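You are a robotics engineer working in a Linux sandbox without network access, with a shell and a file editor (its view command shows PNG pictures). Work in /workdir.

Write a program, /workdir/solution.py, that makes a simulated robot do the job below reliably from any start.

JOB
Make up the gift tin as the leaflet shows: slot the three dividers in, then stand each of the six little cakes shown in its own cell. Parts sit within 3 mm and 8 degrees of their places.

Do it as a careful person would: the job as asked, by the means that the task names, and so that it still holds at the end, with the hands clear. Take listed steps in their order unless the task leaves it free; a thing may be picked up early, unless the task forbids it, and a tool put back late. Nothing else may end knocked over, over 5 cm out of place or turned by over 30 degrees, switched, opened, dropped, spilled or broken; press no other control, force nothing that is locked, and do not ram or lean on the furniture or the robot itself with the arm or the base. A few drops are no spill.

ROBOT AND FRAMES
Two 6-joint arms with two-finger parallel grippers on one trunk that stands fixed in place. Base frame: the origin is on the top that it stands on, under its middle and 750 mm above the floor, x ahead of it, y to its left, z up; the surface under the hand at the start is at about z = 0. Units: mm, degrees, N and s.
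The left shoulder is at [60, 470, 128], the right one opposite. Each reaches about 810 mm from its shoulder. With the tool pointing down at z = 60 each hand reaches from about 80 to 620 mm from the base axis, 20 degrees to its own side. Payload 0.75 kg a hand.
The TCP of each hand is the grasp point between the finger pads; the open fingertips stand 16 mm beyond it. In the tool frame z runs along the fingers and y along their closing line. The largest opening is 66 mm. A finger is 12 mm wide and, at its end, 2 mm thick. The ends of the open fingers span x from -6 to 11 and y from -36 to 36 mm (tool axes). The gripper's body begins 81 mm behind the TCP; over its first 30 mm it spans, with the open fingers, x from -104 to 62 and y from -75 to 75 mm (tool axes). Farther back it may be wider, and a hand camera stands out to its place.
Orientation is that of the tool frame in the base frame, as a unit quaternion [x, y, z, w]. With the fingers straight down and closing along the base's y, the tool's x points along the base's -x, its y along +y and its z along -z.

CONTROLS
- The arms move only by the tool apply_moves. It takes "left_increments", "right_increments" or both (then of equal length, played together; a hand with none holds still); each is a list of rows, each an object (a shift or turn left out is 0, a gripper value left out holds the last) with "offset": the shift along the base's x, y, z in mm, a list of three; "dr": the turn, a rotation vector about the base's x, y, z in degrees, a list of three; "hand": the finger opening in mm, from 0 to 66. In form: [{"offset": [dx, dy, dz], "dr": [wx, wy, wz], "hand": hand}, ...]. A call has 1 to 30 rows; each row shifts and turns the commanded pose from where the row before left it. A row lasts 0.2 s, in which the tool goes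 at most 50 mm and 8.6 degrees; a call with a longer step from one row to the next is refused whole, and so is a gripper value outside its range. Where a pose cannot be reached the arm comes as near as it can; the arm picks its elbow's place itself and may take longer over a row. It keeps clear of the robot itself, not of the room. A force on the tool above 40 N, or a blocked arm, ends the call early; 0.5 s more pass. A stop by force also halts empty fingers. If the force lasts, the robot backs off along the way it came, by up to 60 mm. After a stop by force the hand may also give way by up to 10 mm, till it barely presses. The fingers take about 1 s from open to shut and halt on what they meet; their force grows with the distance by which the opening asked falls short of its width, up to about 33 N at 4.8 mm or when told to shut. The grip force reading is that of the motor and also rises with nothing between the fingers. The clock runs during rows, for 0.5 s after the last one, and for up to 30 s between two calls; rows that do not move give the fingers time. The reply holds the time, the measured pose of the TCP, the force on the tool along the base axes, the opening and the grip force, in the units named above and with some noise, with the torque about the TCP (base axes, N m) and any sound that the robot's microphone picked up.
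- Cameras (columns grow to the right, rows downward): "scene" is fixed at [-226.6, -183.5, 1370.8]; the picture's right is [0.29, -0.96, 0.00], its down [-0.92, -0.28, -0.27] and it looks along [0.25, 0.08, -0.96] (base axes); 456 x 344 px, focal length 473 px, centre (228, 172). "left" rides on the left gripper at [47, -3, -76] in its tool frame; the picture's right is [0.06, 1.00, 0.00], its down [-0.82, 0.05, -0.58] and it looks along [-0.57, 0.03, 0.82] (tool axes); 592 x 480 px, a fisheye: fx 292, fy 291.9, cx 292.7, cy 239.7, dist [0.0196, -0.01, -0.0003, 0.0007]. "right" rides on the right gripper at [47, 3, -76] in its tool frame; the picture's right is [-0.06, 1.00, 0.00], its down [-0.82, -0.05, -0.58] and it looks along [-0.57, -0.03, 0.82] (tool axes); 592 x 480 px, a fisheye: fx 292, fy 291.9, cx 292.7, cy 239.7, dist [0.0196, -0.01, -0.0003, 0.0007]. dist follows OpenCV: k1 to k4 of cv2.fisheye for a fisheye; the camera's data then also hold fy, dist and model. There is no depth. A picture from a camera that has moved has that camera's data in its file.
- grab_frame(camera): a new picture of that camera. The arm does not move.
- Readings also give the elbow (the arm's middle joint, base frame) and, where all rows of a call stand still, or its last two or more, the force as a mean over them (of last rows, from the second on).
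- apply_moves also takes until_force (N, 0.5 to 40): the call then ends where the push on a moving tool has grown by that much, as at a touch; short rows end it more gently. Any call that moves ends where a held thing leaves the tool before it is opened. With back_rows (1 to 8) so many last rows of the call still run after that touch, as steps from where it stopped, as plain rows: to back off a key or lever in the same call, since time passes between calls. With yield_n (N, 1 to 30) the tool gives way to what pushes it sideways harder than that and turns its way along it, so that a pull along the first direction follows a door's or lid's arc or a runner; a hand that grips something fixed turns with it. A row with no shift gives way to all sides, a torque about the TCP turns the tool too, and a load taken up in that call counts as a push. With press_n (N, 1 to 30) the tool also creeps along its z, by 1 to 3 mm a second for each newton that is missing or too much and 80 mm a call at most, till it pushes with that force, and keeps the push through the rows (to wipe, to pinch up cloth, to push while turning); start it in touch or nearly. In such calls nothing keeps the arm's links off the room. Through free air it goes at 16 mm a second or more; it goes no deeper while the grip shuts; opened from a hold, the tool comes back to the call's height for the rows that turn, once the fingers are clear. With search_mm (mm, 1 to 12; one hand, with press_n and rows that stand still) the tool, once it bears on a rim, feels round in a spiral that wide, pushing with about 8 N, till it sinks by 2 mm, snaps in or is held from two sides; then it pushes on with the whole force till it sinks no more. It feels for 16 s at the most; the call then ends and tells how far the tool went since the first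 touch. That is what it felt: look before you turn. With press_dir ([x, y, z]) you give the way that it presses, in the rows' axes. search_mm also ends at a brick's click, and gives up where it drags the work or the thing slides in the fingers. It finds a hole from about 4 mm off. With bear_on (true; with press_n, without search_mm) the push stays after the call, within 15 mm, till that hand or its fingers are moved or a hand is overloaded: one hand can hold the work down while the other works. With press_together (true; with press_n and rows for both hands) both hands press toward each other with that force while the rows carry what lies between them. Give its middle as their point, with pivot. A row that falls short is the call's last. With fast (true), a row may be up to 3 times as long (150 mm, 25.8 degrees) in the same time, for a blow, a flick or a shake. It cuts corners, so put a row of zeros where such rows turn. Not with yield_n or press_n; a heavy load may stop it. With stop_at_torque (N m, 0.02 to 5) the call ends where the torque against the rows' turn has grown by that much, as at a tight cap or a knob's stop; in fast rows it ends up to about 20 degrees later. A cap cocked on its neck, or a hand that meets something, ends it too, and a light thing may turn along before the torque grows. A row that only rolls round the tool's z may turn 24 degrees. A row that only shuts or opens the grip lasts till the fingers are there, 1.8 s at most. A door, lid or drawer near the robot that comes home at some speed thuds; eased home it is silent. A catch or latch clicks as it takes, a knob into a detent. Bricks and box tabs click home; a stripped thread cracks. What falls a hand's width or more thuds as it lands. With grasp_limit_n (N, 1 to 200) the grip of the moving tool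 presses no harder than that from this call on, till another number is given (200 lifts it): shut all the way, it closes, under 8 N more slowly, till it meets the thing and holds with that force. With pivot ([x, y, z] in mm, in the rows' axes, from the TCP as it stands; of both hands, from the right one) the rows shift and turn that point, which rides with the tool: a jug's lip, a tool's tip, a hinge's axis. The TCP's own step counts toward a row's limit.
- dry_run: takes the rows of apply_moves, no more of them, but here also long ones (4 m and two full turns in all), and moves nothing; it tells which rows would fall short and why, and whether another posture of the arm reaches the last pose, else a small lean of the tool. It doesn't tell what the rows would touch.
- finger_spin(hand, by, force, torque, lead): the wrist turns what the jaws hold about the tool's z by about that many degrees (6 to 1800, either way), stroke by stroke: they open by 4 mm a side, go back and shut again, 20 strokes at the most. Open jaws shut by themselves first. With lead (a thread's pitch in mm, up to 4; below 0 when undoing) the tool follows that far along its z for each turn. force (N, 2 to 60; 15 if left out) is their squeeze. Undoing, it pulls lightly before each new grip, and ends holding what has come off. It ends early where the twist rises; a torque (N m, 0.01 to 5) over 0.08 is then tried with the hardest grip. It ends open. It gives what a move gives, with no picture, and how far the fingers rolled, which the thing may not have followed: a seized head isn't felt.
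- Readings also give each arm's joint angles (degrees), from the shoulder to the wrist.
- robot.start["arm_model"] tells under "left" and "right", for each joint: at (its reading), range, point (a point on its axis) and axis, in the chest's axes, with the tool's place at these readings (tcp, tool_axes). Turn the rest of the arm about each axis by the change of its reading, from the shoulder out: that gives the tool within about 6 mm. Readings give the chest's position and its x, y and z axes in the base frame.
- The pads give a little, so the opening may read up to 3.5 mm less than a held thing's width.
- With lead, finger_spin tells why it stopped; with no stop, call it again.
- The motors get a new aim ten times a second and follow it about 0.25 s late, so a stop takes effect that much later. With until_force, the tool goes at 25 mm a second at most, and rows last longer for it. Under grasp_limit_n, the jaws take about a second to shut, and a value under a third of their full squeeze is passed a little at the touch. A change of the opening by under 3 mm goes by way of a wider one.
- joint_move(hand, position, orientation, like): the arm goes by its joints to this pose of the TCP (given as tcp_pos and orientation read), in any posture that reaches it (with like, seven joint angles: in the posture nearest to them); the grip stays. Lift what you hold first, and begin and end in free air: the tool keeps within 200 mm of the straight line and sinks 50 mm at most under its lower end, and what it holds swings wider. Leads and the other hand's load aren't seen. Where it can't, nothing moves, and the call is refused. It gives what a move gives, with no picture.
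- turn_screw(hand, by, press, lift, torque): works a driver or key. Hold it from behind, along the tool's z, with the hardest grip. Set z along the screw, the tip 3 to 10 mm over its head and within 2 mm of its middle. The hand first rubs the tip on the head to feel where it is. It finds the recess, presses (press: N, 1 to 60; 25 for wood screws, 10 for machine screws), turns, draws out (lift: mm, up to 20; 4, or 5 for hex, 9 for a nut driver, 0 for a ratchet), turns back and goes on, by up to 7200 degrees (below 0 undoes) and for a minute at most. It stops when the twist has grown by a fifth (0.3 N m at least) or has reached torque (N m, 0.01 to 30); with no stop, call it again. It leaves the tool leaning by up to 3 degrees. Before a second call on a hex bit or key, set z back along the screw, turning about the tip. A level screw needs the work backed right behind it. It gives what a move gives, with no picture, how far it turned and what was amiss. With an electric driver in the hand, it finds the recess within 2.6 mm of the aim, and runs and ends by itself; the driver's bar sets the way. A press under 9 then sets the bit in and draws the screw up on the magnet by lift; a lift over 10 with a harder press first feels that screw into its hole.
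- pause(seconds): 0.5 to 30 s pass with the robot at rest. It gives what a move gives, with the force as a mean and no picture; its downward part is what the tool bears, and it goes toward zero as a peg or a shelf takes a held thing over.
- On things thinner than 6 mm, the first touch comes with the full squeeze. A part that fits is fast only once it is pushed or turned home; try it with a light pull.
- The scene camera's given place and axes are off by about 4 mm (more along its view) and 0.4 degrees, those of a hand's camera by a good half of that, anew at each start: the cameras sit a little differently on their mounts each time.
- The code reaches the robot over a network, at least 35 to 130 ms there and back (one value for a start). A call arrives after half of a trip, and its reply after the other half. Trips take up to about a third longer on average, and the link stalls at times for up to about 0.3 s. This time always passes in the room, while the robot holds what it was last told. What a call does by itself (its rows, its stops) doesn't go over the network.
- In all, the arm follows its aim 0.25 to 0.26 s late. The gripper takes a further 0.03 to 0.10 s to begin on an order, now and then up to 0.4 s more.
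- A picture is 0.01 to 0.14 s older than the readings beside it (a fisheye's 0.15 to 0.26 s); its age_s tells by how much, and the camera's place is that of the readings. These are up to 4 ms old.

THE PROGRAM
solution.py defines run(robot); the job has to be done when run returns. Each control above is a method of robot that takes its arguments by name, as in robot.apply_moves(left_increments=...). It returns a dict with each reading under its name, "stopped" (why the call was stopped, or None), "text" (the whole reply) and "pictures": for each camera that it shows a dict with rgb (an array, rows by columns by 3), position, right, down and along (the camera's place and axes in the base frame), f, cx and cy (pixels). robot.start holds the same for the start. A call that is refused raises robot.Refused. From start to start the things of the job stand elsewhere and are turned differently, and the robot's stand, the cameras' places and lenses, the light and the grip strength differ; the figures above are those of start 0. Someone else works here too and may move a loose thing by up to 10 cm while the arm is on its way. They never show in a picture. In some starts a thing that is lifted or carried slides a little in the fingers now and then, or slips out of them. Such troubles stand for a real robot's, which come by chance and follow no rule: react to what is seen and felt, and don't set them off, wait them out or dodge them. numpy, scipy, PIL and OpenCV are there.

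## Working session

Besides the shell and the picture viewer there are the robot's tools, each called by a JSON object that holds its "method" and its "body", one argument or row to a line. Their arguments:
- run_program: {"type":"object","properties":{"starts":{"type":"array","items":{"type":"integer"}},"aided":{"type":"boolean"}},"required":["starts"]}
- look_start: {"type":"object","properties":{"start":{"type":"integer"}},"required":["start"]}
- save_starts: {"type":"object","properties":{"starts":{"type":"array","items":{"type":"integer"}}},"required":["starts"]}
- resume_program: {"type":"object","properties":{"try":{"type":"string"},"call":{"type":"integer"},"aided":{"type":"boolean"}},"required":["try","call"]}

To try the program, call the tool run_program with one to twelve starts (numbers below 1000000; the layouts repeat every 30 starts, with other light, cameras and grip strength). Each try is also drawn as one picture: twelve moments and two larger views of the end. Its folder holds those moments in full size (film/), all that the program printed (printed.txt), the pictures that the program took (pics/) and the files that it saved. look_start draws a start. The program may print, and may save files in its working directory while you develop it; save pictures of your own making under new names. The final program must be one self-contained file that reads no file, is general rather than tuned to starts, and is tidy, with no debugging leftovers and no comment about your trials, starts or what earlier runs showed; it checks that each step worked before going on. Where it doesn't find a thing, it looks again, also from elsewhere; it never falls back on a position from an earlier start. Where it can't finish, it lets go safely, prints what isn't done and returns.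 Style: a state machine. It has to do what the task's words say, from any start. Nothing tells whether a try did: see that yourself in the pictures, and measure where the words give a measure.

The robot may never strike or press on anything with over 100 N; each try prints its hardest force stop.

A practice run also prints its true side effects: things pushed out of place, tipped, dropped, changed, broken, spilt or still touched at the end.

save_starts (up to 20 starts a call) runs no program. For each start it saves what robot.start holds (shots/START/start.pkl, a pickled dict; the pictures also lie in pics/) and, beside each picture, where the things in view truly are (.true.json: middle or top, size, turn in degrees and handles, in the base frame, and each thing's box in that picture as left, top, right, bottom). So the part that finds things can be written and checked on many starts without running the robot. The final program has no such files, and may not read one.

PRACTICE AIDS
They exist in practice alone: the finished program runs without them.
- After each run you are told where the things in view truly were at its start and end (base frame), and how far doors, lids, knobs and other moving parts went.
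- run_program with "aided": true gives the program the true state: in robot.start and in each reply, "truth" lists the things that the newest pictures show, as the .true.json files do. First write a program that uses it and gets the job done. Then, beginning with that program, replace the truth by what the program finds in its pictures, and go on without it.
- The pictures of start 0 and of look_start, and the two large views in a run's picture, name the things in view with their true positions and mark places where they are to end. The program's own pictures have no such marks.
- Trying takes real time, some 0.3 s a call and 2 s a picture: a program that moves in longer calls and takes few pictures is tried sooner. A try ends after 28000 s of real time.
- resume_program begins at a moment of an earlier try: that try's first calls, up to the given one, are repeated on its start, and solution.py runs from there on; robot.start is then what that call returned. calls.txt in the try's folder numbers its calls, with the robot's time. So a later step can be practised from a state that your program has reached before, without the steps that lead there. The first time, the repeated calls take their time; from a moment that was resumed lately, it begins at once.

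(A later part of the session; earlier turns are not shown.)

```bash
cd /workdir && cat src/45_parts.py src/50_scene.py
```

```text
# ---------------------------------------------------------------- the parts

# The fingers come with one of the gapes beyond the part's width, shut with a force in N, and let go by a gape again.
# They are sure to have the part if they stay farther apart than felt. A part is set anew unless its misfit is
# under good_fit, or in the final check under fair_fit.
Handling = namedtuple("Handling", "gapes force felt release good_fit fair_fit")


class Part:
    """A loose thing with its pose, None while unknown, and its place in the tin, None if it stays out."""

    def __init__(self, name, body, points, width):
        self.name, self.body, self.points, self.width = name, body, points, width
        self.pose = self.place = None
        self.placed = self.was_placed = False
        self.spins = (0, 180)  # turns about its z after which it looks the same

    @property
    def solid(self):
        return self.body.carried_by(self.pose)


class Divider(Part):
    """Its x runs along it and its z up."""

    handling = Handling(gapes=(26, 14), force=200, felt=0.5, release=12, good_fit=2.6, fair_fit=5)

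    def __init__(self, name, length, place):
        body = Solid(Pose(), np.array([length / 2, 1.1, 13]))
        super().__init__(name, body, body.skin(14), 2)
        self.length, self.place = length, place

    def outline(self, eye):
        edges = []
        for one, two in itertools.combinations([X, Y, Z, -X, -Y, -Z], 2):
            middle, along = (one + two) * self.body.half, np.cross(one, two) * (self.body.half - 0.8)
            if one @ two == 0 and ((eye - middle) @ one) * ((eye - middle) @ two) < 0:
                line = middle - along, middle + along, one + two
                edges.append(straight_edges([line], gold_edge, 3 if along[0] else 1.2, gap=2))
        return edges

    def guesses(self, view):
        gold = cv2.morphologyEx((is_card(view.smooth) * view.usable > 0.5).astype(np.uint8), cv2.MORPH_CLOSE, disc(5))
        for contour in cv2.findContours(gold, cv2.RETR_EXTERNAL, cv2.CHAIN_APPROX_NONE)[0]:
            flat = view.at_height(contour[:, 0], 27)[:, :2].astype(np.float32)
            middle, sides, yaw = cv2.minAreaRect(flat)
            whole = view.shows(contour + ring(3, 0, 8)[:, :2]).all()
            if whole and abs(max(sides) - self.length) < 22 and min(sides) < 40:
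                yield Pose((*middle, BOARD_TOP + 13), turn(Z * (yaw + 90 * (sides[0] < sides[1]))))

    def fit(self, views, start, screens, prior, reaches):
        match = match_edges([view.sighting(self.outline, start.moved, screens) for view in views], prior, reaches)
        trace('  divider', match.x, match.found, match.sought)
        return match.share / 0.45, start.moved(match.x)

    def find(self, views, start, screens, supports):
        return self.fit(views, start, screens, spread(6, 6, 1.5, 1, 1, 4), (16, 10, 6, 4, 3))

    def track(self, views, start, screens, supports):
        return self.fit(views, start, screens, spread(2, 3, 0.4, 0.3, 0.3, 1.5), (14, 8, 4, 3))

    def track_held(self, views, start, screens, rise):
        return self.fit(views, start, screens, spread(3, 0.4, 2.5 * rise, 0.5, 3, 0.6), (14, 8, 4, 3))

    def misfit(self, goal):
        """The farthest that an end is from its place."""
        ends = goal.to_local(self.pose.to_world(np.outer((-0.5, 0.5), X * self.length)))
        return np.linalg.norm((np.abs(ends) - X * self.length / 2) * (1, 1, 0.75), axis=1).max()

    def grips(self):
        """Tool poses in the divider's frame, each with its awkwardness."""
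        return [(abs(along) / 40 + abs(lean) / 15, pointing_down((along, 0, 3), yaw, lean) @ Pose(-TIP))
                for along in (0, -22, 22, -32, 32, -55, 55) for yaw in (0, 180) for lean in (0, -10, 10, -20, 20)
                if abs(along) < self.length / 3]


def lathe(profile):
    return np.vstack([ring(radius, height - CAKE_MIDDLE) for radius, height in profile])


def cap(radius, centre, lowest):
    return [(radius * math.cos(angle), centre + radius * math.sin(angle)) for angle in np.radians(range(lowest, 91, 13))]


def zigzag():
    """The piping on a fondant, in pixels of half a millimetre."""
    along = np.linspace(-10.3, 10.3, 300)
    curve = np.c_[-8.5 * np.sin(along * np.pi / 4.55), along]
    spots = lattice(np.arange(-9, 9.1, 0.5), np.arange(-10.5, 10.6, 0.5))
    return np.exp(-np.square(spots[:, :, None] - curve).sum(-1).min(-1) / 1.5).astype(np.float32)


CAKE_MIDDLE = 16.0  # a cake's origin, over its bottom
CUP = lathe([(13.5, 0), (17, 11.5)])
BALL = lathe(cap(16, 19.2, -27))
DOME = lathe([(15.7, 11.5)] + cap(15.75, 16.3, -1))
MACARON = lathe([(16.3, 11.5), (16.3, 27), (14.5, 30), (11, 31.5)])
FONDANT = np.vstack([lathe([(8, 11.5), (8, 28.5), (6, 30.7)])[::2] + (x, y, 0) for x in (-6, 6) for y in (-6, 6)])
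ZIGZAG = zigzag()

# Colours are (log red/green, log blue/green): as printed on the leaflet, and as iced, with its leeway.
Flavour = namedtuple("Flavour", "shape printed colour leeway brightness")
FLAVOURS = {
    "pink fondant": Flavour(FONDANT, (0.26, 0.1), (0.29, 0.12), (0.2, 0.16), (55, 400)),
    "lemon fondant": Flavour(FONDANT, (0.05, -0.69), (0.07, -1.15), (0.2, 0.52), (45, 400)),
    "chocolate truffle": Flavour(BALL, (0.21, -0.1), (0.36, -0.22), (0.125, 0.16), (20, 125)),
    "coconut ball": Flavour(BALL, (-0.06, -0.08), (-0.07, -0.03), (0.08, 0.06), (80, 400)),
    "green macaron": Flavour(MACARON, (-0.32, -0.66), (-0.32, -0.62), (0.17, 0.3), (45, 400)),
    "purple macaron": Flavour(MACARON, (0.2, 0.45), (0.23, 0.56), (0.2, 0.26), (45, 400)),
    "raspberry dome": Flavour(DOME, (0.86, 0.07), (1.15, 0.05), (0.62, 0.55), (35, 400)),
    "apricot dome": Flavour(DOME, (0.42, -0.7), (0.46, -0.9), (0.24, 0.46), (45, 400)),
}


class Crop:
    """The part of a view around a place, resampled in mm on a plane that faces the camera."""

    GRID = lattice(*2 * [np.linspace(-30, 30, 51)], [0])[:, :, 0]
    DIRECTIONS = ring(1, 0)[:, :2]
    REACHES = (DIRECTIONS @ GRID[..., :2].reshape(-1, 2).T).astype(np.float32)

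    def __init__(self, view, place, screens):
        self.frame = facing(place, view.camera.p - place)
        self.distance = math.dist(view.camera.p, place)
        grid = self.frame.to_world(self.GRID)
        self.rgb = cv2.GaussianBlur(view.sample(view.project(grid)), (0, 0), 0.6)
        self.open = view.sees(grid, screens)
        self.cluttered = hidden(screens, view.camera.p, 2 * grid - view.camera.p)

    def silhouette(self, points, softness):
        """How much of each spot the convex hull of the points covers."""
        local = self.frame.to_local(points)
        flat = local[:, :2] / (1 - local[:, 2:] / self.distance)
        beyond = (self.REACHES - (flat @ self.DIRECTIONS.T).max(0)[:, None].astype(np.float32)).max(0)
        return ramp(beyond, softness, -softness).reshape(self.open.shape)


class Cake(Part):
    """Its z runs from the paper cup to the top; a fondant's piped strokes run along its x."""

    handling = Handling(gapes=(18, 10, 5), force=4, felt=18, release=5, good_fit=1.9, fair_fit=2.3)
    LEANS = (0, -15, 15, -30, 25, 35, -45, -55)
    HELD_AT = TIP - Z * 4.5

    def __init__(self, name):
        self.flavour = FLAVOURS[name]
        shape = self.flavour.shape
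        self.square = shape is FONDANT
        self.glossy = self.square or shape is DOME
        self.pale = math.hypot(*self.flavour.colour) < 0.1  # in the shade it looks like the tin's lining
        super().__init__(name, Solid(Pose(), (17, 17, 16), True), np.vstack([CUP, shape]), 30 if self.square else 34)
        if not self.square:
            self.spins = range(0, 360, 15)

    def coloured(self, rgb):
        r, b, v = chroma(rgb)
        (red, blue), (red_leeway, blue_leeway), (dimmest, brightest) = self.flavour[2:]
        off = np.hypot((r - red) / red_leeway, (b - blue) / blue_leeway)
        return ramp(off, 1.25, 0.85) * ramp(v, 0.8 * dimmest, dimmest) * ramp(v, 1.15 * brightest, brightest)

    def guesses(self, view):
        icing = cv2.morphologyEx((self.coloured(view.smooth) * view.usable > 0.5).astype(np.uint8), cv2.MORPH_OPEN, disc(3))
        _, _, stats, centres = cv2.connectedComponentsWithStats(cv2.morphologyEx(icing, cv2.MORPH_CLOSE, disc(7)))
        for pixels, place in zip(stats[1:, cv2.CC_STAT_AREA], view.at_height(centres[1:], 25)):
            if 100 < pixels * (math.dist(place, view.camera.p) / view.focal[0]) ** 2 < 1400:
                yield Pose(place)

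    def evidence(self, crop):
        """Where the crop shows this cake's icing and where icing or a paper cup, and how much that counts."""
        icing = self.coloured(crop.rgb)
        if self.flavour.shape is MACARON:  # with the filling between its shells
            icing = cv2.morphologyEx(icing, cv2.MORPH_CLOSE, disc(9))
        brightness = crop.rgb.max(-1)
        shaded = crop.cluttered * self.pale * ramp(brightness / (icing * brightness + 1).max(), 0.7, 0.6)
        icing = ndimage.grey_opening(icing * (1 - shaded), 3)
        whole = ndimage.grey_opening(np.maximum(icing, np.where(crop.cluttered, is_brown(crop.rgb), is_cup(crop.rgb))), 2)
        decoration = disc(3 if self.flavour.shape is BALL else 7)
        icing, whole = (cv2.morphologyEx(layer, cv2.MORPH_CLOSE, decoration) for layer in (icing, whole))
        murky = np.maximum(crop.cluttered * ramp(brightness, 45, 25), 0.4 * shaded * is_lining(crop.rgb))
        plain = np.clip(whole + is_board(crop.rgb) + is_wood(crop.rgb) + crop.cluttered, 0.3, 1)
        weight = crop.open * plain * (1 - murky * (1 - whole))
        return (icing, whole), (weight, weight * (1.2 - 0.4 * whole * ~crop.cluttered))  # other things are dark too

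    def draw(self, crop, pose, softness):
        """The evidence that the cake would give in this pose."""
        icing, cup = (crop.silhouette(pose.to_world(points), softness) for points in (self.flavour.shape, CUP))
        from_above = crop.frame.R[:, 2] @ pose.R[:, 2] > 0
        return np.array([icing if from_above else icing * (1 - cup), np.minimum(icing + cup, 1)])

    def fit(self, crops, start, supports, free=False):
        """Shift a pose, and if free also turn it, till the cake looks as the crops show it and rests on something."""
        seen, weights = np.swapaxes([self.evidence(crop) for crop in crops], 0, 1)
        steps = np.eye(6)[[True, True, True, free, free, self.square]]
        feet = self.points if free or start.tilt > 1 else -CAKE_MIDDLE * Z[None]

        def misses(x, softness):
            pose = start.moved(x @ steps)
            miss = (np.array([self.draw(crop, pose, softness) for crop in crops]) - seen) * weights
            return np.r_[miss.ravel(), x / 12, 5 * clearance(supports, pose.to_world(feet)) if supports else x / 2]

        x = np.zeros(len(steps))
        for softness in (5, 4, 4, 3, 3, 2, 2, 1.5, 1.5):
            miss = misses(x, softness)
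            slopes = np.array([misses(x + step, softness) - miss for step in np.eye(len(x)) / 10]) * 10
            x -= np.linalg.solve(slopes @ slopes.T, slopes @ miss)
        pose = start.moved(x @ steps)
        drawn = np.array([self.draw(crop, pose, 1.5) * crop.open for crop in crops])
        iced = (drawn * seen)[:, 0].sum() / (drawn[:, 0].sum() + 10)
        return (1 - np.square(misses(x, 1.5)).sum() / (drawn.sum() + 1)) * min(2 * iced, 1) / 0.7, pose

    def icing_edge(self, inside, outside):
        """Glossy icing loses its colour at the rim, but still stands out against the cup."""
        darker = brighter(outside, inside)
        return np.maximum(self.coloured(inside) * np.maximum(1 - self.coloured(outside), darker),
                          darker * is_cup(outside) * self.glossy)

    def outline(self, eye):
        points = self.flavour.shape
        local = facing(eye, -eye).to_local(points)
        hull = points[cv2.convexHull(np.float32(local[:, :2] / local[:, 2:]), returnPoints=False)[:, 0]]
        return [straight_edges(zip(hull, np.roll(hull, 1, 0), hull), self.icing_edge, 1)]

    def fit_outline(self, views, start, screens, rise, reaches):
        """Fit the rim of the icing. The cake may be off in height by about rise, and squeezed out of shape."""
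        def place(x):
            return start.shifted(x[:3]).spun(x[3])

        def squeezed(x):
            return place(x) @ Pose(R=np.diag(1 + np.r_[x[4:], 0] / 100))

        prior = spread(2, 2, rise, 3, 5, 5) if self.square else spread(2, 2, rise, 0.01, 3, 3)
        match = match_edges([view.sighting(self.outline, squeezed, screens) for view in views], prior, reaches)
        trace('  outline', match.x, match.found, match.sought)
        return match.share / 0.3, place(match.x)

    def sharpened(self, views, pose, expected, screens):
        """Improve an upright pose by the rim of the icing, which is also sought where the cake was expected."""
        if pose.tilt > 1:
            return pose
        pose = self.turned_to_piping(views, pose) if self.square else pose
        starts = pose, Pose((*expected.p[:2], pose.p[2]), pose.R)
        return max((1.4, pose), *(self.fit_outline(views, start, screens, 0.2, (7, 4, 3)) for start in starts), key=first)[1]

    def find(self, views, start, screens, supports):
        crops = [Crop(view, start.p, screens) for view in views]
        quality, pose = max((self.fit(crops, Pose(start.p).spun(yaw), supports) for yaw in (0, 45)[:1 + self.square]), key=first)
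        quality += 0.043  # in doubt it stands upright
        fits = [(quality, self.sharpened(views, pose, start, screens))]
        if quality < 1.4:
            lying = [Pose(start.p, turn(Z * yaw) @ turn(Y * 95)) for yaw in range(0, 360, 90)]
            fits += [self.fit(crops, guess, supports, free=True) for guess in [pose] + lying]
        trace('  cake', self.name, len(views), *(f'{0.7 * q:.3f}/{p.tilt:.0f}' for q, p in fits))
        quality, pose = max(fits, key=first)
        return quality, facing(pose.p, pose.R[:, 2]) if pose.tilt > 60 else pose

    def track(self, views, start, screens, supports):
        quality, pose = self.fit([Crop(view, start.p, screens) for view in views], start, supports)
        sight = start.p - views[0].camera.p
        if angle_between(sight, -Z) > 56:  # a low view tells little of the distance
            across = unit(np.cross(sight, Z))
            return quality / 0.8, start.shifted(across * (across @ (pose.p - start.p)))
        return quality, self.sharpened(views, Pose(pose.p, start.R), start, screens)

    def track_held(self, views, start, screens, rise):
        return self.fit_outline(views, start, screens, rise, (16, 8, 4, 3))

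    def turned_to_piping(self, views, pose):
        top = lattice(*2 * [np.arange(-15, 15.1, 0.5)], [14.5])[:, :, 0]

        def likeness(yaw):
            faces = (view.sample(view.project(pose.spun(yaw).to_world(top)))[..., 1] for view in views)
            return sum(np.abs(cv2.matchTemplate(face, ZIGZAG, cv2.TM_CCOEFF_NORMED)).max() ** 2 for face in faces)

        rough = max(range(-90, 90, 6), key=likeness)
        return pose.spun(max(range(rough - 4, rough + 5), key=likeness))

    def misfit(self, goal):
        """The distance from its place, or the like for a turn: 8 degrees count as 3 mm."""
        off = goal.inverse() @ self.pose
        twist = wrap(heading(off.R[:, 0]), 180) * self.square
        return max(np.linalg.norm(off.p), math.hypot(twist, off.tilt) * 3 / 8)

    def grips(self):
        """Tool poses in the cake's frame, each with its awkwardness.

        The fingers close on opposite sides, or on top and bottom. A soft fondant is best held by its paper cup.
        """
        tipped = self.pose.tilt > 5
        ahead = heading(self.pose.R[:, 2 if tipped else 0])
        for yaw, lean in itertools.product(range(0, 360, 15), self.LEANS):
            grip = self.pose.inverse() @ pointing_down(self.pose.p, ahead + yaw, lean) @ Pose(-self.HELD_AT)
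            x, y, endwise = np.abs(grip.R[:, 1])
            skew = np.degrees(np.arccos(min(max(endwise, max(x, y) if self.square else math.hypot(x, y)), 1)))
            heights = ((0, -3.5), (20, 2)) if self.square and endwise < 0.5 else ((0, 0),)
            if skew < (20 if self.square else 35):
                for cost, height in heights:
                    yield cost + abs(lean) / 25 + skew / 5 + endwise, grip.shifted(Z * height)

    def pinches(self):
        """Grips on the top alone. They need less room, and are good enough to drag the cake."""
        for cost, grip in self.grips():
            if (self.pose @ grip).tilt > 175 and cost < 20:
                yield from ((cost + rise, grip @ Pose(-Z * rise)) for rise in range(4, 22, 2))


# ---------------------------------------------------------------- the scene

class Scene:
    """What is known of where things are. The board, as first seen, fixes the frame."""

    def __init__(self, robot):
        readings = dict(robot.start)
        self.robot = robot
        self.arms = [Arm(robot, side, readings) for side in ("left", "right")]
        self.board = self.tin = self.leaflet = None
        self.tin_doubt = spread(4, 4, 3)
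        self.stand = Pose()
        self.dividers = [Divider("long divider", 176, LONG_SLOT)] + [Divider("short divider", 117, slot) for slot in SHORT_SLOTS]
        self.cakes = [Cake(name) for name in FLAVOURS]
        self.clips = {}

    def other(self, arm):
        return self.arms[arm is self.arms[0]]

    def arms_by_nearness(self, place):
        return sorted(self.arms, key=lambda arm: math.dist(arm.linkage.shoulder, place))

    def furniture(self):
        """The stand, the arms' bases, and the leaflet or, till it is found, all the room that it may take."""
        leaflets = [self.leaflet] if self.leaflet else [self.board @ Pose((BOARD_HALF[0], y, 0)) for y in (-400, 0, 400)]
        groups = [(STAND, self.stand)] + [(LEAFLET, pose) for pose in leaflets]
        groups += [(ARM_BASE, Pose(arm.linkage.shoulder * (1, 1, 0))) for arm in self.arms]
        return [solid.carried_by(pose) for solids, pose in groups for solid in solids]

    def parts(self, but=None):
        return [part for part in self.dividers + self.cakes if part.pose and part is not but]

    def screens(self, but=None):
        """All that stands on the table or the board."""
        tin = [solid.carried_by(self.tin) for solid in [TIN_BASE] + TIN_WALLS]
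        return self.furniture() + tin + [part.solid for part in self.parts(but)]

    def solids(self, but=None):
        return [*ROOM, BOARD.carried_by(self.board), *self.clips.values()] + self.screens(but)

    def overview(self):
        return View(self.robot.grab_frame(camera="scene")["pictures"]["scene"])

    def find_board(self, view):
        _, board = view.find_pattern([(is_board(view.smooth) - is_wood(view.smooth), (0, 0), BOARD_HALF)],
                                     (270, 0, BOARD_TOP), 300, range(-45, 46, 3), 8)
        match = match_edges([view.sighting(board_outline, board.slid)], spread(15, 15, 3), (12, 6, 3))
        if match.share > 0.3:
            self.board = board.slid(match.x)
        return match.share > 0.3

    def find_tin(self, view):
        """Empty or filled, the tin is a gap in the blue of the board with a green rim."""
        blue, green = is_board(view.smooth), is_tin(view.smooth) * ramp(chroma(view.smooth)[0], -0.12, -0.2)
        patches = [(evidence, (0, 0), np.add(TIN_RIM_HALF, wider))
                   for evidence, wider in ((-2.5 * green, -10), (3 * green - blue, 2), (blue, 16))]
        score, tin = view.find_pattern(patches, self.board.p + Z * 22, 130, range(-90, 90, 3), 3)
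        trace('TIN', float(score), tin)
        if score > 0.4:
            self.move_tin(tin)
            self.tin_doubt = spread(4, 4, 3)
        return score > 0.4

    def find_stand(self, views):
        match = match_edges([view.sighting(stand_outline, lambda x: Pose((*x, 0))) for view in views], spread(8, 8), (20, 10, 5, 3))
        self.stand = Pose((*match.x, 0))
        trace('stand', match.x, match.found, match.sought)

    def find_leaflet(self, views):
        paper = is_paper(views[-1].smooth) - is_wood(views[-1].smooth) - is_board(views[-1].smooth)
        score, foot = views[-1].find_pattern([(paper, (12, 0), (8, SHEET_HALF)), (-paper, (-8, 0), (8, SHEET_HALF))],
                                             self.board.to_world(X * 170), 220, range(-20, 21, 2))
        match = match_edges([view.sighting(lambda eye: [SHEET_EDGES], lambda x: foot.slid(x) @ SHEET) for view in views],
                            spread(10, 20, 3), (30, 20, 10, 5, 3))
        trace('leaflet', score, foot, match.x, match.found, match.sought)
        if score > 1.2 and match.share > 0.6:
            self.leaflet = foot.slid(match.x)

    def read_panel(self, view):
        """The cakes that the leaflet shows in the six cells, or None if they can't be told."""
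        shown = []
        for cell in CELLS:
            spots = (np.vstack([ring(radius, 0) for radius in (5, 8, 11)]) + cell.p * (1, 1, 0)) * PANEL_SCALE
            pixels = view.project((self.leaflet @ PANEL).to_world(spots))
            colours = view.sample(pixels)
            colour = chroma(np.median(colours[colours.sum(1) >= np.median(colours.sum(1))], 0))[:2]
            off, cake = min(((math.dist(colour, cake.flavour.printed), cake) for cake in self.cakes), key=first)
            trace('  panel', cake.name, off)
            if off > 0.22 or cake in shown or not view.shows(pixels).all():
                return None
            shown.append(cake)
        return shown

    def look(self, *arms):
        """Take a picture with each hand, and learn from them where the hands and the tin truly are."""
        views = [arm.photograph() for arm in arms]
        tools = [arm.pose for arm in arms]
        blocks = [np.arange(6) + 3 + 6 * k for k in range(len(arms))]
        for arm in self.arms:
            if arm.held:
                arm.held.pose = arm.load
        screens = self.furniture() + [part.solid for part in self.parts()]

        def sightings(arm, view, tool, block):
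            def seen(x):
                return (tool.nudged(x[block]) @ arm.mount).inverse()

            arm.mask_gripper(view)
            view.screens = self.other(arm).solids()
            return [Sighting(view, board_outline, lambda x: seen(x) @ self.board, screens),
                    Sighting(view, tin_outline, lambda x: seen(x) @ self.tin.slid(x), screens)]

        prior = linalg.block_diag(self.tin_doubt, *(arm.calibration.doubt(arm.joints) for arm in arms))
        unsure = np.sqrt(np.diag(prior).max())
        match = match_edges(sum(map(sightings, arms, views, tools, blocks), []), prior,
                            (45, 30, 15, 6, 3) if unsure > 3.5 else (16, 8, 4, 3))
        trace('look', ''.join(a.side[0] for a in arms), match.x, match.found, match.sought)
        if match.found[1::2].sum() < 0.2 * match.sought[1::2].sum() - 10:
            raise TinMoved("the tin is not where it was")
        self.move_tin(self.tin.slid(match.x))
        self.tin_doubt = np.linalg.inv(match.information + match.stiffness)[:3, :3] + spread(0.2, 0.2, 0.08)
        for arm, view, tool, block in zip(arms, views, tools, blocks):
            information, pull = match.about(block)
            true = tool.nudged(match.x[block])
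            arm.calibration.learn(arm.joints, information, pull + information @ (true.step_from(arm.reading) - match.x[block]))
            view.camera = true @ arm.mount
        return views

    def move_tin(self, pose):
        for part in self.parts():
            if part.placed:
                part.pose = pose @ self.tin.inverse() @ part.pose
        self.tin = pose

    def locate(self, part, views):
        """Find a part in the views, where it was or else anywhere. It is lost if it should be seen and isn't."""
        screens = self.screens(part)

        def showing(pose):
            return [view for view in views if math.dist(view.camera.p, pose.p) < 420
                    and view.sees(pose.to_world(part.points), screens).mean() > 0.6]

        def fitted(pose):
            quality, pose = part.find(showing(pose), pose, screens, self.solids(part))
            apart = all(np.median(other.solid.distance(pose.to_world(part.points))) > 3 for other in self.parts(part))
            return quality * apart, pose

        if part.pose and not showing(part.pose):
            return
        fits = [fitted(part.pose) if part.pose else (0, None)]
        taken = [other.pose for other in self.parts(part)]
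        guesses = itertools.chain(*map(part.guesses, views), [self.tin @ part.place] if part.was_placed else [])
        for guess in guesses if fits[0][0] < 1.15 else []:
            if all(math.dist(guess.p, pose.p) > 15 for pose in taken) and math.dist(guess.p, self.board.p) < 500 and showing(guess):
                fits.append(fitted(guess))
                taken.append(guess)
        quality, pose = max(fits, key=first)
        if part.pose or pose: trace(' locate', part.name, part.pose, '->', pose, float(quality))
        part.pose = pose if quality > 1 else None

    def locate_loose(self, views, but=None):
        for part in self.dividers + self.cakes:
            if not part.placed and part is not but:
                self.locate(part, views)

    def misfit(self, part):
        return part.misfit(self.tin @ part.place)

    def track(self, part, views):
        """Follow a part through a small move; tells whether it was found."""
        quality, pose = part.track(views, part.pose, self.screens(part), self.solids(part))
        trace(' track', part.name, pose, pose.step_from(part.pose), quality)
        if quality > 1:
            part.pose = pose
        return quality > 1

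    def measure_hold(self, arm, *watchers, standing_at=None):
        """See how the held part sits in the fingers now; tells whether it was seen there."""
        part, views = arm.held, self.look(arm, *watchers)
        start = Pose((*arm.load.p[:2], standing_at or arm.load.p[2]), arm.load.R)
        trace('STANDS' if standing_at else 'HELD', part.name, arm.opening)
        quality, pose = part.track_held(views, start, self.screens(part), 0.3 if standing_at else 1.2)
        trace(' track', part.name, pose, pose.step_from(arm.load), quality)
        if quality > 1:
            arm.grip = pose.inverse() @ arm.pose
        part.pose = arm.load
        return quality > 1
```

```bash
cd /workdir && cat src/10_geometry.py src/20_vision.py
```

```text
"""Make up the gift tin: slot the three dividers in, then stand the six cakes in their cells.

The arms' readings are off by millimetres and degrees, so all fine work is done by sight.
Each picture of a hand's camera is matched to the edges of the board and the tin; that tells
where the hand truly is and teaches the arm its own errors. The job itself is a state machine.
Units are mm and degrees throughout.
"""
import functools
import itertools
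import math
from collections import Counter, namedtuple
from enum import Enum, auto

import cv2
import numpy as np
from scipy import linalg, ndimage
from scipy.sparse.csgraph import dijkstra
from scipy.spatial.distance import cdist
from scipy.spatial.transform import Rotation

# ---------------------------------------------------------------- geometry

X, Y, Z = np.eye(3)


def first(pair):
    return pair[0]


def cheapest(options, further, limit=math.inf):
    """Of (cost, option) pairs, the one that costs least with further(option) added, or (inf, None)."""
    best = math.inf, None
    for cost, option in sorted(options, key=first):
        if cost >= min(best[0], limit):
            break
        best = min(best, (cost + further(option), option), key=first)
    return best


def turn(vector):
    """Rotation matrix of a rotation vector."""
    return cv2.Rodrigues(np.radians(np.asarray(vector, float)))[0]


def turn_vector(matrix):
    return Rotation.from_matrix(matrix).as_rotvec(degrees=True)


def unit(vectors):
    return vectors / (np.linalg.norm(vectors, axis=-1, keepdims=True) + 1e-12)


def angle_between(a, b):
    return np.degrees(np.arccos(np.clip(unit(a) @ unit(b), -1, 1)))


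def heading(vector):
    return np.degrees(np.arctan2(vector[1], vector[0]))


def wrap(angle, period=360):
    return (angle + period / 2) % period - period / 2


def ramp(values, zero_at, one_at):
    return np.clip((values - zero_at) / (one_at - zero_at), 0, 1)


class Pose:
    """A frame: its origin p and its axes, the columns of R."""

    def __init__(self, p=(0, 0, 0), R=np.eye(3)):
        self.p = np.array(p, float)
        self.R = R

    def __matmul__(self, other):
        return Pose(self.p + self.R @ other.p, self.R @ other.R)

    def inverse(self):
        return Pose(-self.p @ self.R, self.R.T)

    def to_world(self, points):
        return np.asarray(points, float) @ self.R.T + self.p

    def to_local(self, points):
        return (np.asarray(points, float) - self.p) @ self.R

    def shifted(self, shift):
        return Pose(self.p + shift, self.R)

    def nudged(self, step):
        """Shifted by step[:3] and turned about its origin by step[3:6]."""
        return Pose(self.p + step[:3], turn(step[3:6]) @ self.R)

    def moved(self, step):
        """The same, along and about its own axes."""
        return self @ Pose().nudged(step)

    def spun(self, angle):
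        return self @ Pose(R=turn(Z * angle))

    def slid(self, step):
        """Moved in the level plane by (x, y, yaw)."""
        return Pose(self.p + (step[0], step[1], 0), turn(Z * step[2]) @ self.R)

    def step_from(self, other):
        return np.r_[self.p - other.p, turn_vector(self.R @ other.R.T)]

    @property
    def tilt(self):
        return angle_between(self.R[:, 2], Z)


def facing(place, direction):
    """The frame at place whose z has this direction and whose y is level."""
    return Pose(place, turn(Z * heading(direction)) @ turn(Y * angle_between(direction, Z)))


def pointing_down(place, yaw=0.0, lean=0.0):
    """Tool pose with the fingers down; a positive lean makes its camera look more steeply."""
    return Pose(place, turn(Z * yaw) @ turn(Y * (180 + lean)))


class Solid(namedtuple("Solid", "pose half round", defaults=(False,))):
    """A box, or a cylinder about its z."""

    def distance(self, points):
        local = np.abs(self.pose.to_local(points))
        if self.round:
            local[..., 0], local[..., 1] = np.hypot(local[..., 0], local[..., 1]), 0
        beyond = local - self.half
        return np.linalg.norm(np.maximum(beyond, 0), axis=-1) + np.minimum(beyond.max(-1), 0)

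    def hides(self, eye, points):
        start = self.pose.to_local(eye)
        way = self.pose.to_local(points) - start + 1e-9
        if self.round:  # as a box that faces the eye
            start, way = (vectors @ turn(Z * heading(start)) for vectors in (start, way))
        low, high = (-np.array(self.half) - start) / way, (self.half - start) / way
        enter, leave = np.minimum(low, high).max(-1), np.maximum(low, high).min(-1)
        return (enter < leave) & (enter > 0) & (enter < 1)

    def skin(self, spacing):
        """Points all over the box's faces."""
        grid = lattice(*(np.linspace(-half, half, int(2 * half / spacing) + 2) for half in self.half)).reshape(-1, 3)
        return self.pose.to_world(grid[np.isclose(np.abs(grid), self.half).any(1)])

    def carried_by(self, pose):
        return self._replace(pose=pose @ self.pose)


def lattice(*axes):
    return np.stack(np.meshgrid(*axes, indexing="ij"), -1)


def hidden(solids, eye, points):
    return sum((solid.hides(eye, points) for solid in solids), np.zeros(points.shape[:-1])) > 0


def clearance(solids, points, enough=60.0):
    """Least distance between the solids and the points, counted up to enough."""
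    middle = points.mean(0)
    radius = np.linalg.norm(points - middle, axis=1).max()
    for solid in solids:
        if math.dist(middle, solid.pose.p) - math.hypot(*solid.half) - radius < enough:
            enough = min(enough, solid.distance(points).min())
    return enough


# ---------------------------------------------------------------- pictures

BOARD_RGB = np.array([120.0, 155.0, 175.0])  # pictures are balanced so that the board has this colour


def chroma(rgb):
    """Log red/green, log blue/green and brightness."""
    rgb = rgb + 4
    return np.log(rgb[..., 0] / rgb[..., 1]), np.log(rgb[..., 2] / rgb[..., 1]), rgb.max(-1)


def is_board(rgb):
    r, b, v = chroma(rgb)
    return ramp(r, -0.08, -0.15) * ramp(r, -0.45, -0.38) * ramp(b, 0.02, 0.06) * ramp(v, 45, 65)


def is_wood(rgb):
    r, b, v = chroma(rgb)
    return ramp(r, 0.04, 0.1) * ramp(b, -0.15, -0.25) * ramp(b, -0.75, -0.6) * ramp(v, 50, 80)


def is_tin(rgb):
    r, b, v = chroma(rgb)
    return ramp(r, 0, -0.08) * ramp(b, 0.08, 0.03) * ramp(b, -0.5, -0.4) * ramp(v, 135, 115)


def is_lining(rgb):
    r, b, v = chroma(rgb)
    return (ramp(r, -0.2, -0.13) * ramp(r, 0.12, 0.06) * ramp(b, -0.3, -0.22) * ramp(b, 0.04, -0.02)
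            * ramp(v, 40, 60))


def is_gold(rgb):
    r, b, v = chroma(rgb)
    return (ramp(r, -0.2, -0.12) * ramp(r, 0.2, 0.14) * ramp(b, -0.17, -0.25) * ramp(b, -0.75, -0.65)
            * ramp(v, 25, 40))


def is_card(rgb):
    """The dividers' gold, where it cannot be taken for wood."""
    r, b, _ = chroma(rgb)
    return is_gold(rgb) * ramp(b + 2 * r, -0.17, -0.23)


def is_paper(rgb):
    r, b, v = chroma(rgb)
    return (ramp(r, -0.16, -0.11) * ramp(r, 0.06, 0.02) * ramp(b, -0.2, -0.13) * ramp(b, 0.09, 0.05)
            * ramp(v, 80, 110))


def is_cup(rgb):
    r, b, v = chroma(rgb)
    return np.maximum(ramp(v, 60, 45), ramp(v, 130, 100) * ramp(r + b, -0.12, -0.07) * ramp(r, -0.02, 0.04))


def is_brown(rgb):
    """The cups' colour, where it cannot be taken for a shadow in the tin."""
    r, b, v = chroma(rgb)
    return ramp(v, 130, 100) * ramp(1.7 * r + b, -0.05, 0.01) * ramp(r, 0, 0.06)


def brighter(inside, outside):
    return ramp(outside.sum(-1) / (inside.sum(-1) + 10), 1.15, 1.4)


def greener(inside, outside):
    return ramp(sum(chroma(outside)[:2]) - sum(chroma(inside)[:2]), 0.04, 0.1)


def board_top_edge(inside, outside):
    return is_board(inside) * is_wood(outside)


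def board_foot_edge(inside, outside):
    r, b, _ = chroma(inside)
    return ramp(r, 0.05, -0.05) * ramp(b, -0.25, -0.1) * is_wood(outside)


def tin_outer_edge(inside, outside):
    return is_tin(inside) * is_board(outside) * np.maximum(brighter(inside, outside), greener(inside, outside))


def tin_inner_edge(inside, outside):
    return is_tin(inside) * is_lining(outside) * np.maximum(brighter(inside, outside), greener(inside, outside))


def gold_edge(inside, outside):
    (r, b, _), (outer_r, outer_b, _) = chroma(inside), chroma(outside)
    golden = ramp(r, -0.24, -0.17) * ramp(r, 0.2, 0.14) * ramp(b + 2 * r, -0.1, -0.18) * ramp(b, -0.04, -0.12)
    stands_out = np.maximum(is_wood(outside), brighter(outside, inside)) * (1 - is_card(outside))
    return np.maximum(golden * ramp(r - b - outer_r + outer_b, 0.1, 0.18), is_card(inside) * stands_out)


def paper_edge(inside, outside):
    return is_paper(inside) * is_wood(outside)


def stand_edge(inside, outside):
    (r, b, _), (outer_r, outer_b, _) = chroma(inside), chroma(outside)
    return ramp(r, -0.16, -0.11) * ramp(r - b, 0.12, 0.06) * ramp(outer_r - outer_b, 0.08, 0.14)


def finger_edge(inside, outside):
    return ramp(inside.max(-1), 130, 100) * brighter(inside, outside)


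def disc(size):
    return cv2.getStructuringElement(cv2.MORPH_ELLIPSE, (size, size))


def balance(colours, gain):
    """Gains that give the board its known colour. A camera keeps its tint, but not its exposure."""
    if gain is None:
        r, b, v = chroma(colours)
        blueness = np.where((v > 95) & (r < -0.03) & (b > -0.06) & (r + b < 0.04), b - r, -1)
        board = blueness >= np.sort(blueness)[-300] - 0.05
        return BOARD_RGB / np.median(colours[board], 0)
    board = is_board(colours * gain) > 0.5
    return gain * BOARD_RGB[1] / np.percentile(colours[board, 1] * gain[1], 60) if board.sum() > 1000 else gain


def camera_pose(picture):
    axes = np.array([picture["right"], picture["down"], picture["along"]], float).T
    return Pose(picture["position"], Rotation.from_matrix(axes).as_matrix())


class View:
    """A colour-balanced picture with its camera."""

    def __init__(self, picture, gain=None):
        self.focal = np.array([picture["f"], picture.get("fy", picture["f"])])
        self.centre = np.array([picture["cx"], picture["cy"]])
        self.fisheye = picture.get("dist")
        self.camera = camera_pose(picture)
        rgb = np.asarray(picture["rgb"], np.float32)
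        self.gain = balance(cv2.blur(rgb, (5, 5))[::2, ::2].reshape(-1, 3), gain)
        self.rgb = rgb * self.gain.astype(np.float32)
        self.smooth = cv2.GaussianBlur(self.rgb, (0, 0), 0.8)
        self.usable = np.zeros(rgb.shape[:2], np.uint8)
        self.usable[3:-3, 3:-3] = 1
        self.screens = []  # the other arm, where it was when the picture was taken

    def distort(self, angle):
        return 1 + np.polyval(np.r_[self.fisheye[::-1], 0], angle ** 2)

    def pixels(self, points):
        """Where points given in the camera's own frame appear."""
        if self.fisheye is None:
            return points[..., :2] / np.maximum(points[..., 2:], 1) * self.focal + self.centre
        radius = np.linalg.norm(points[..., :2], axis=-1, keepdims=True) + 1e-9
        angle = np.arctan2(radius, points[..., 2:])
        return points[..., :2] * (angle * self.distort(angle) / radius) * self.focal + self.centre

    def project(self, points):
        return self.pixels(self.camera.to_local(points))

    def rays(self, pixels):
        flat = (np.asarray(pixels, float) - self.centre) / self.focal
        depth = np.ones_like(flat[..., :1])
        if self.fisheye is not None:
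            angle = seen = np.linalg.norm(flat, axis=-1, keepdims=True)
            for _ in range(4):
                angle = seen / self.distort(angle)
            flat, depth = unit(flat) * np.sin(angle), np.cos(angle)
        return unit(np.concatenate([flat, depth], -1)) @ self.camera.R.T

    def at_height(self, pixels, height):
        rays = self.rays(pixels)
        return self.camera.p + rays * (height - self.camera.p[2]) / np.minimum(rays[..., 2:], -1e-3)

    def sample(self, pixels, image=None):
        image = self.rgb if image is None else image
        grid = np.clip(pixels, -50, 5000).astype(np.float32).reshape(len(pixels), -1, 2)
        return cv2.remap(image, grid, None, cv2.INTER_LINEAR).reshape(pixels.shape[:-1] + image.shape[2:])

    def shows(self, pixels):
        return self.sample(pixels, self.usable) > 0

    def sees(self, points, screens):
        return self.shows(self.project(points)) & ~hidden(self.screens + screens, self.camera.p, points)

    def sighting(self, outline, place, screens=()):
        """Of a thing whose pose in the world is place(x)."""
        return Sighting(self, outline, lambda x: self.camera.inverse() @ place(x), screens)

    def find_pattern(self, patches, middle, reach, yaws, step=4.0):
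        """The level pose near middle at which patches (evidence, centre, half) hold most evidence."""
        extent = reach + max(np.abs(centre).max() + max(half) for _, centre, half in patches)
        ticks = np.arange(-extent, extent + step, step)
        flat = lattice(ticks, ticks, [0])[:, :, 0]
        allowed = np.linalg.norm(flat, axis=-1) < reach
        found = []
        for yaw in yaws:
            frame = Pose(middle, turn(Z * yaw))
            pixels = self.project(frame.to_world(flat))
            score = 0
            for evidence, centre, half in patches:
                mean = ndimage.uniform_filter(self.sample(pixels, evidence * self.usable), np.array(half) // step * 2 + 1)
                score = score + np.roll(mean, np.round(np.divide(centre, -step)).astype(int), (0, 1))[allowed]
            found.append((score.max(), Pose(frame.to_world(flat[allowed][score.argmax()]) * (1, 1, 0), frame.R)))
        return max(found, key=first)

    def find_edges(self, pixels, normals, reach, test, gap):
        """Offset along each normal to the likeliest edge that passes test, and the trust in it."""
        steps = np.arange(-reach - gap - 2, reach + gap + 3)
        along = normals[:, None, None, ::-1] * (-1, 1) * np.array([-1.5, 0, 1.5])[:, None]
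        lines = pixels[:, None] + normals[:, None] * steps[:, None]
        profile = ndimage.gaussian_filter1d(self.sample(lines[:, :, None] + along).mean(2), 0.7, axis=1)
        at = np.arange(gap + 2, len(steps) - gap - 2)
        inside, outside = profile[:, at - gap], profile[:, at + gap]
        change, gradient = unit(outside - inside), np.gradient(profile, axis=1)
        before, slope, after = ((gradient[:, at + k] * change).sum(2) for k in (-1, 0, 1))
        trust = test(inside, outside) * (slope >= before) * (slope > after) * ramp(slope, 2, 7)
        trust = trust * self.shows(lines[:, at])
        score = trust * np.sqrt(np.abs(slope)) * np.exp(-(steps[at] / reach) ** 2)
        best = np.arange(len(pixels)), score.argmax(1)
        fraction = 0.5 * (before - after)[best] / np.minimum((before - 2 * slope + after)[best], -1e-6)
        return steps[at][best[1]] + np.clip(fraction, -0.5, 0.5), trust[best]


class Edge(namedtuple("Edge", "points along outward test gap", defaults=(3,))):
    """Points on a thing's outline, with the colour test for its two sides."""

    def where(self, keep):
        return self._replace(points=self.points[keep], along=self.along[keep], outward=self.outward[keep])


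def straight_edges(lines, test, spacing, **options):
    """An Edge through all the given (start, end, outward) lines."""
    parts = []
    for start, end, outward in lines:
        way = np.subtract(end, start)
        count = max(2, int(np.linalg.norm(way) / spacing))
        parts.append([np.linspace(start, end, count), np.tile(unit(way), (count, 1)), np.tile(outward, (count, 1))])
    return Edge(*(np.vstack(column) for column in zip(*parts)), test, **options)


# outline(eye) lists a thing's edges as seen from eye, place(x) is its pose in the camera's frame
# for parameters x, and screens are the solids that may hide it.
Sighting = namedtuple("Sighting", "view outline place screens", defaults=((),))


class Match(namedtuple("Match", "x information pull stiffness found sought")):
    """Fitted parameters, what the pictures told of them, and the edge points found and sought in each."""

    def about(self, block):
        """Information and pull on some of the parameters, allowing for the doubt in the others."""
        rest = np.setdiff1d(np.arange(len(self.x)), block)
        share = np.linalg.solve((self.information + self.stiffness)[rest][:, rest], self.information[rest][:, block]).T
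        return (self.information[block] - share @ self.information[rest])[:, block], self.pull[block] - share @ self.pull[rest]

    @property
    def share(self):
        return self.found.sum() / max(self.sought.sum(), 10)


def match_edges(sightings, prior, reaches):
    """Fit parameters, believed to be zero with covariance prior, to edges sought ever more narrowly."""
    x = np.zeros(len(prior))
    stiffness = np.linalg.inv(prior)

    def misses(guess):
        return [((sighting.view.pixels(sighting.place(guess).to_world(seen[:, :3])) - seen[:, 3:5]) * seen[:, 5:7]).sum(1)
                for sighting, seen in zip(sightings, measured)]

    for reach in reaches:
        measured = [measure_edges(sighting, x, reach) for sighting in sightings]
        noise = max(0.5, reach / 6)
        trust = np.concatenate([seen[:, 7] for seen in measured])
        for _ in range(3):
            miss = np.concatenate(misses(x))
            slopes = np.array([np.concatenate(misses(x + 1e-3 * step)) - miss for step in np.eye(len(x))]) / 1e-3
            weighted = slopes * trust / (6 * (noise ** 2 + miss ** 2))
            information = weighted @ slopes.T
            pull = information @ x - weighted @ miss
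            x = np.linalg.solve(information + stiffness, pull)
    found = [((seen[:, 7] > 0.3) & (np.abs(miss) < 1.3)).sum() for seen, miss in zip(measured, misses(x))]
    return Match(x, information, pull, stiffness, np.array(found), np.array([len(seen) for seen in measured]))


def measure_edges(sighting, x, reach):
    """One row for each edge point in view: the point, where it was found, the normal there and the trust."""
    view, pose = sighting.view, sighting.place(x)
    rows = [np.zeros((0, 8))]
    for edge in sighting.outline(pose.inverse().p):
        if len(edge.points):
            points = pose.to_world(edge.points)
            edge = edge.where(view.shows(view.pixels(points))
                              & ~hidden([*view.screens, *sighting.screens], view.camera.p, view.camera.to_world(points)))
        if len(edge.points):
            pixels, ahead, out = (view.pixels(pose.to_world(edge.points + 0.1 * step))
                                  for step in (0, edge.along, edge.outward))
            normals = unit(ahead - pixels)[:, ::-1] * (-1, 1)
            normals *= np.sign(((out - pixels) * normals).sum(1, keepdims=True))
            offset, trust = view.find_edges(pixels, normals, reach, edge.test, edge.gap)
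            rows.append(np.c_[edge.points, pixels + normals * offset[:, None], normals, trust])
    return np.vstack(rows)


def spread(*sigmas):
    return np.diag(np.square(np.array(sigmas, float)))
```

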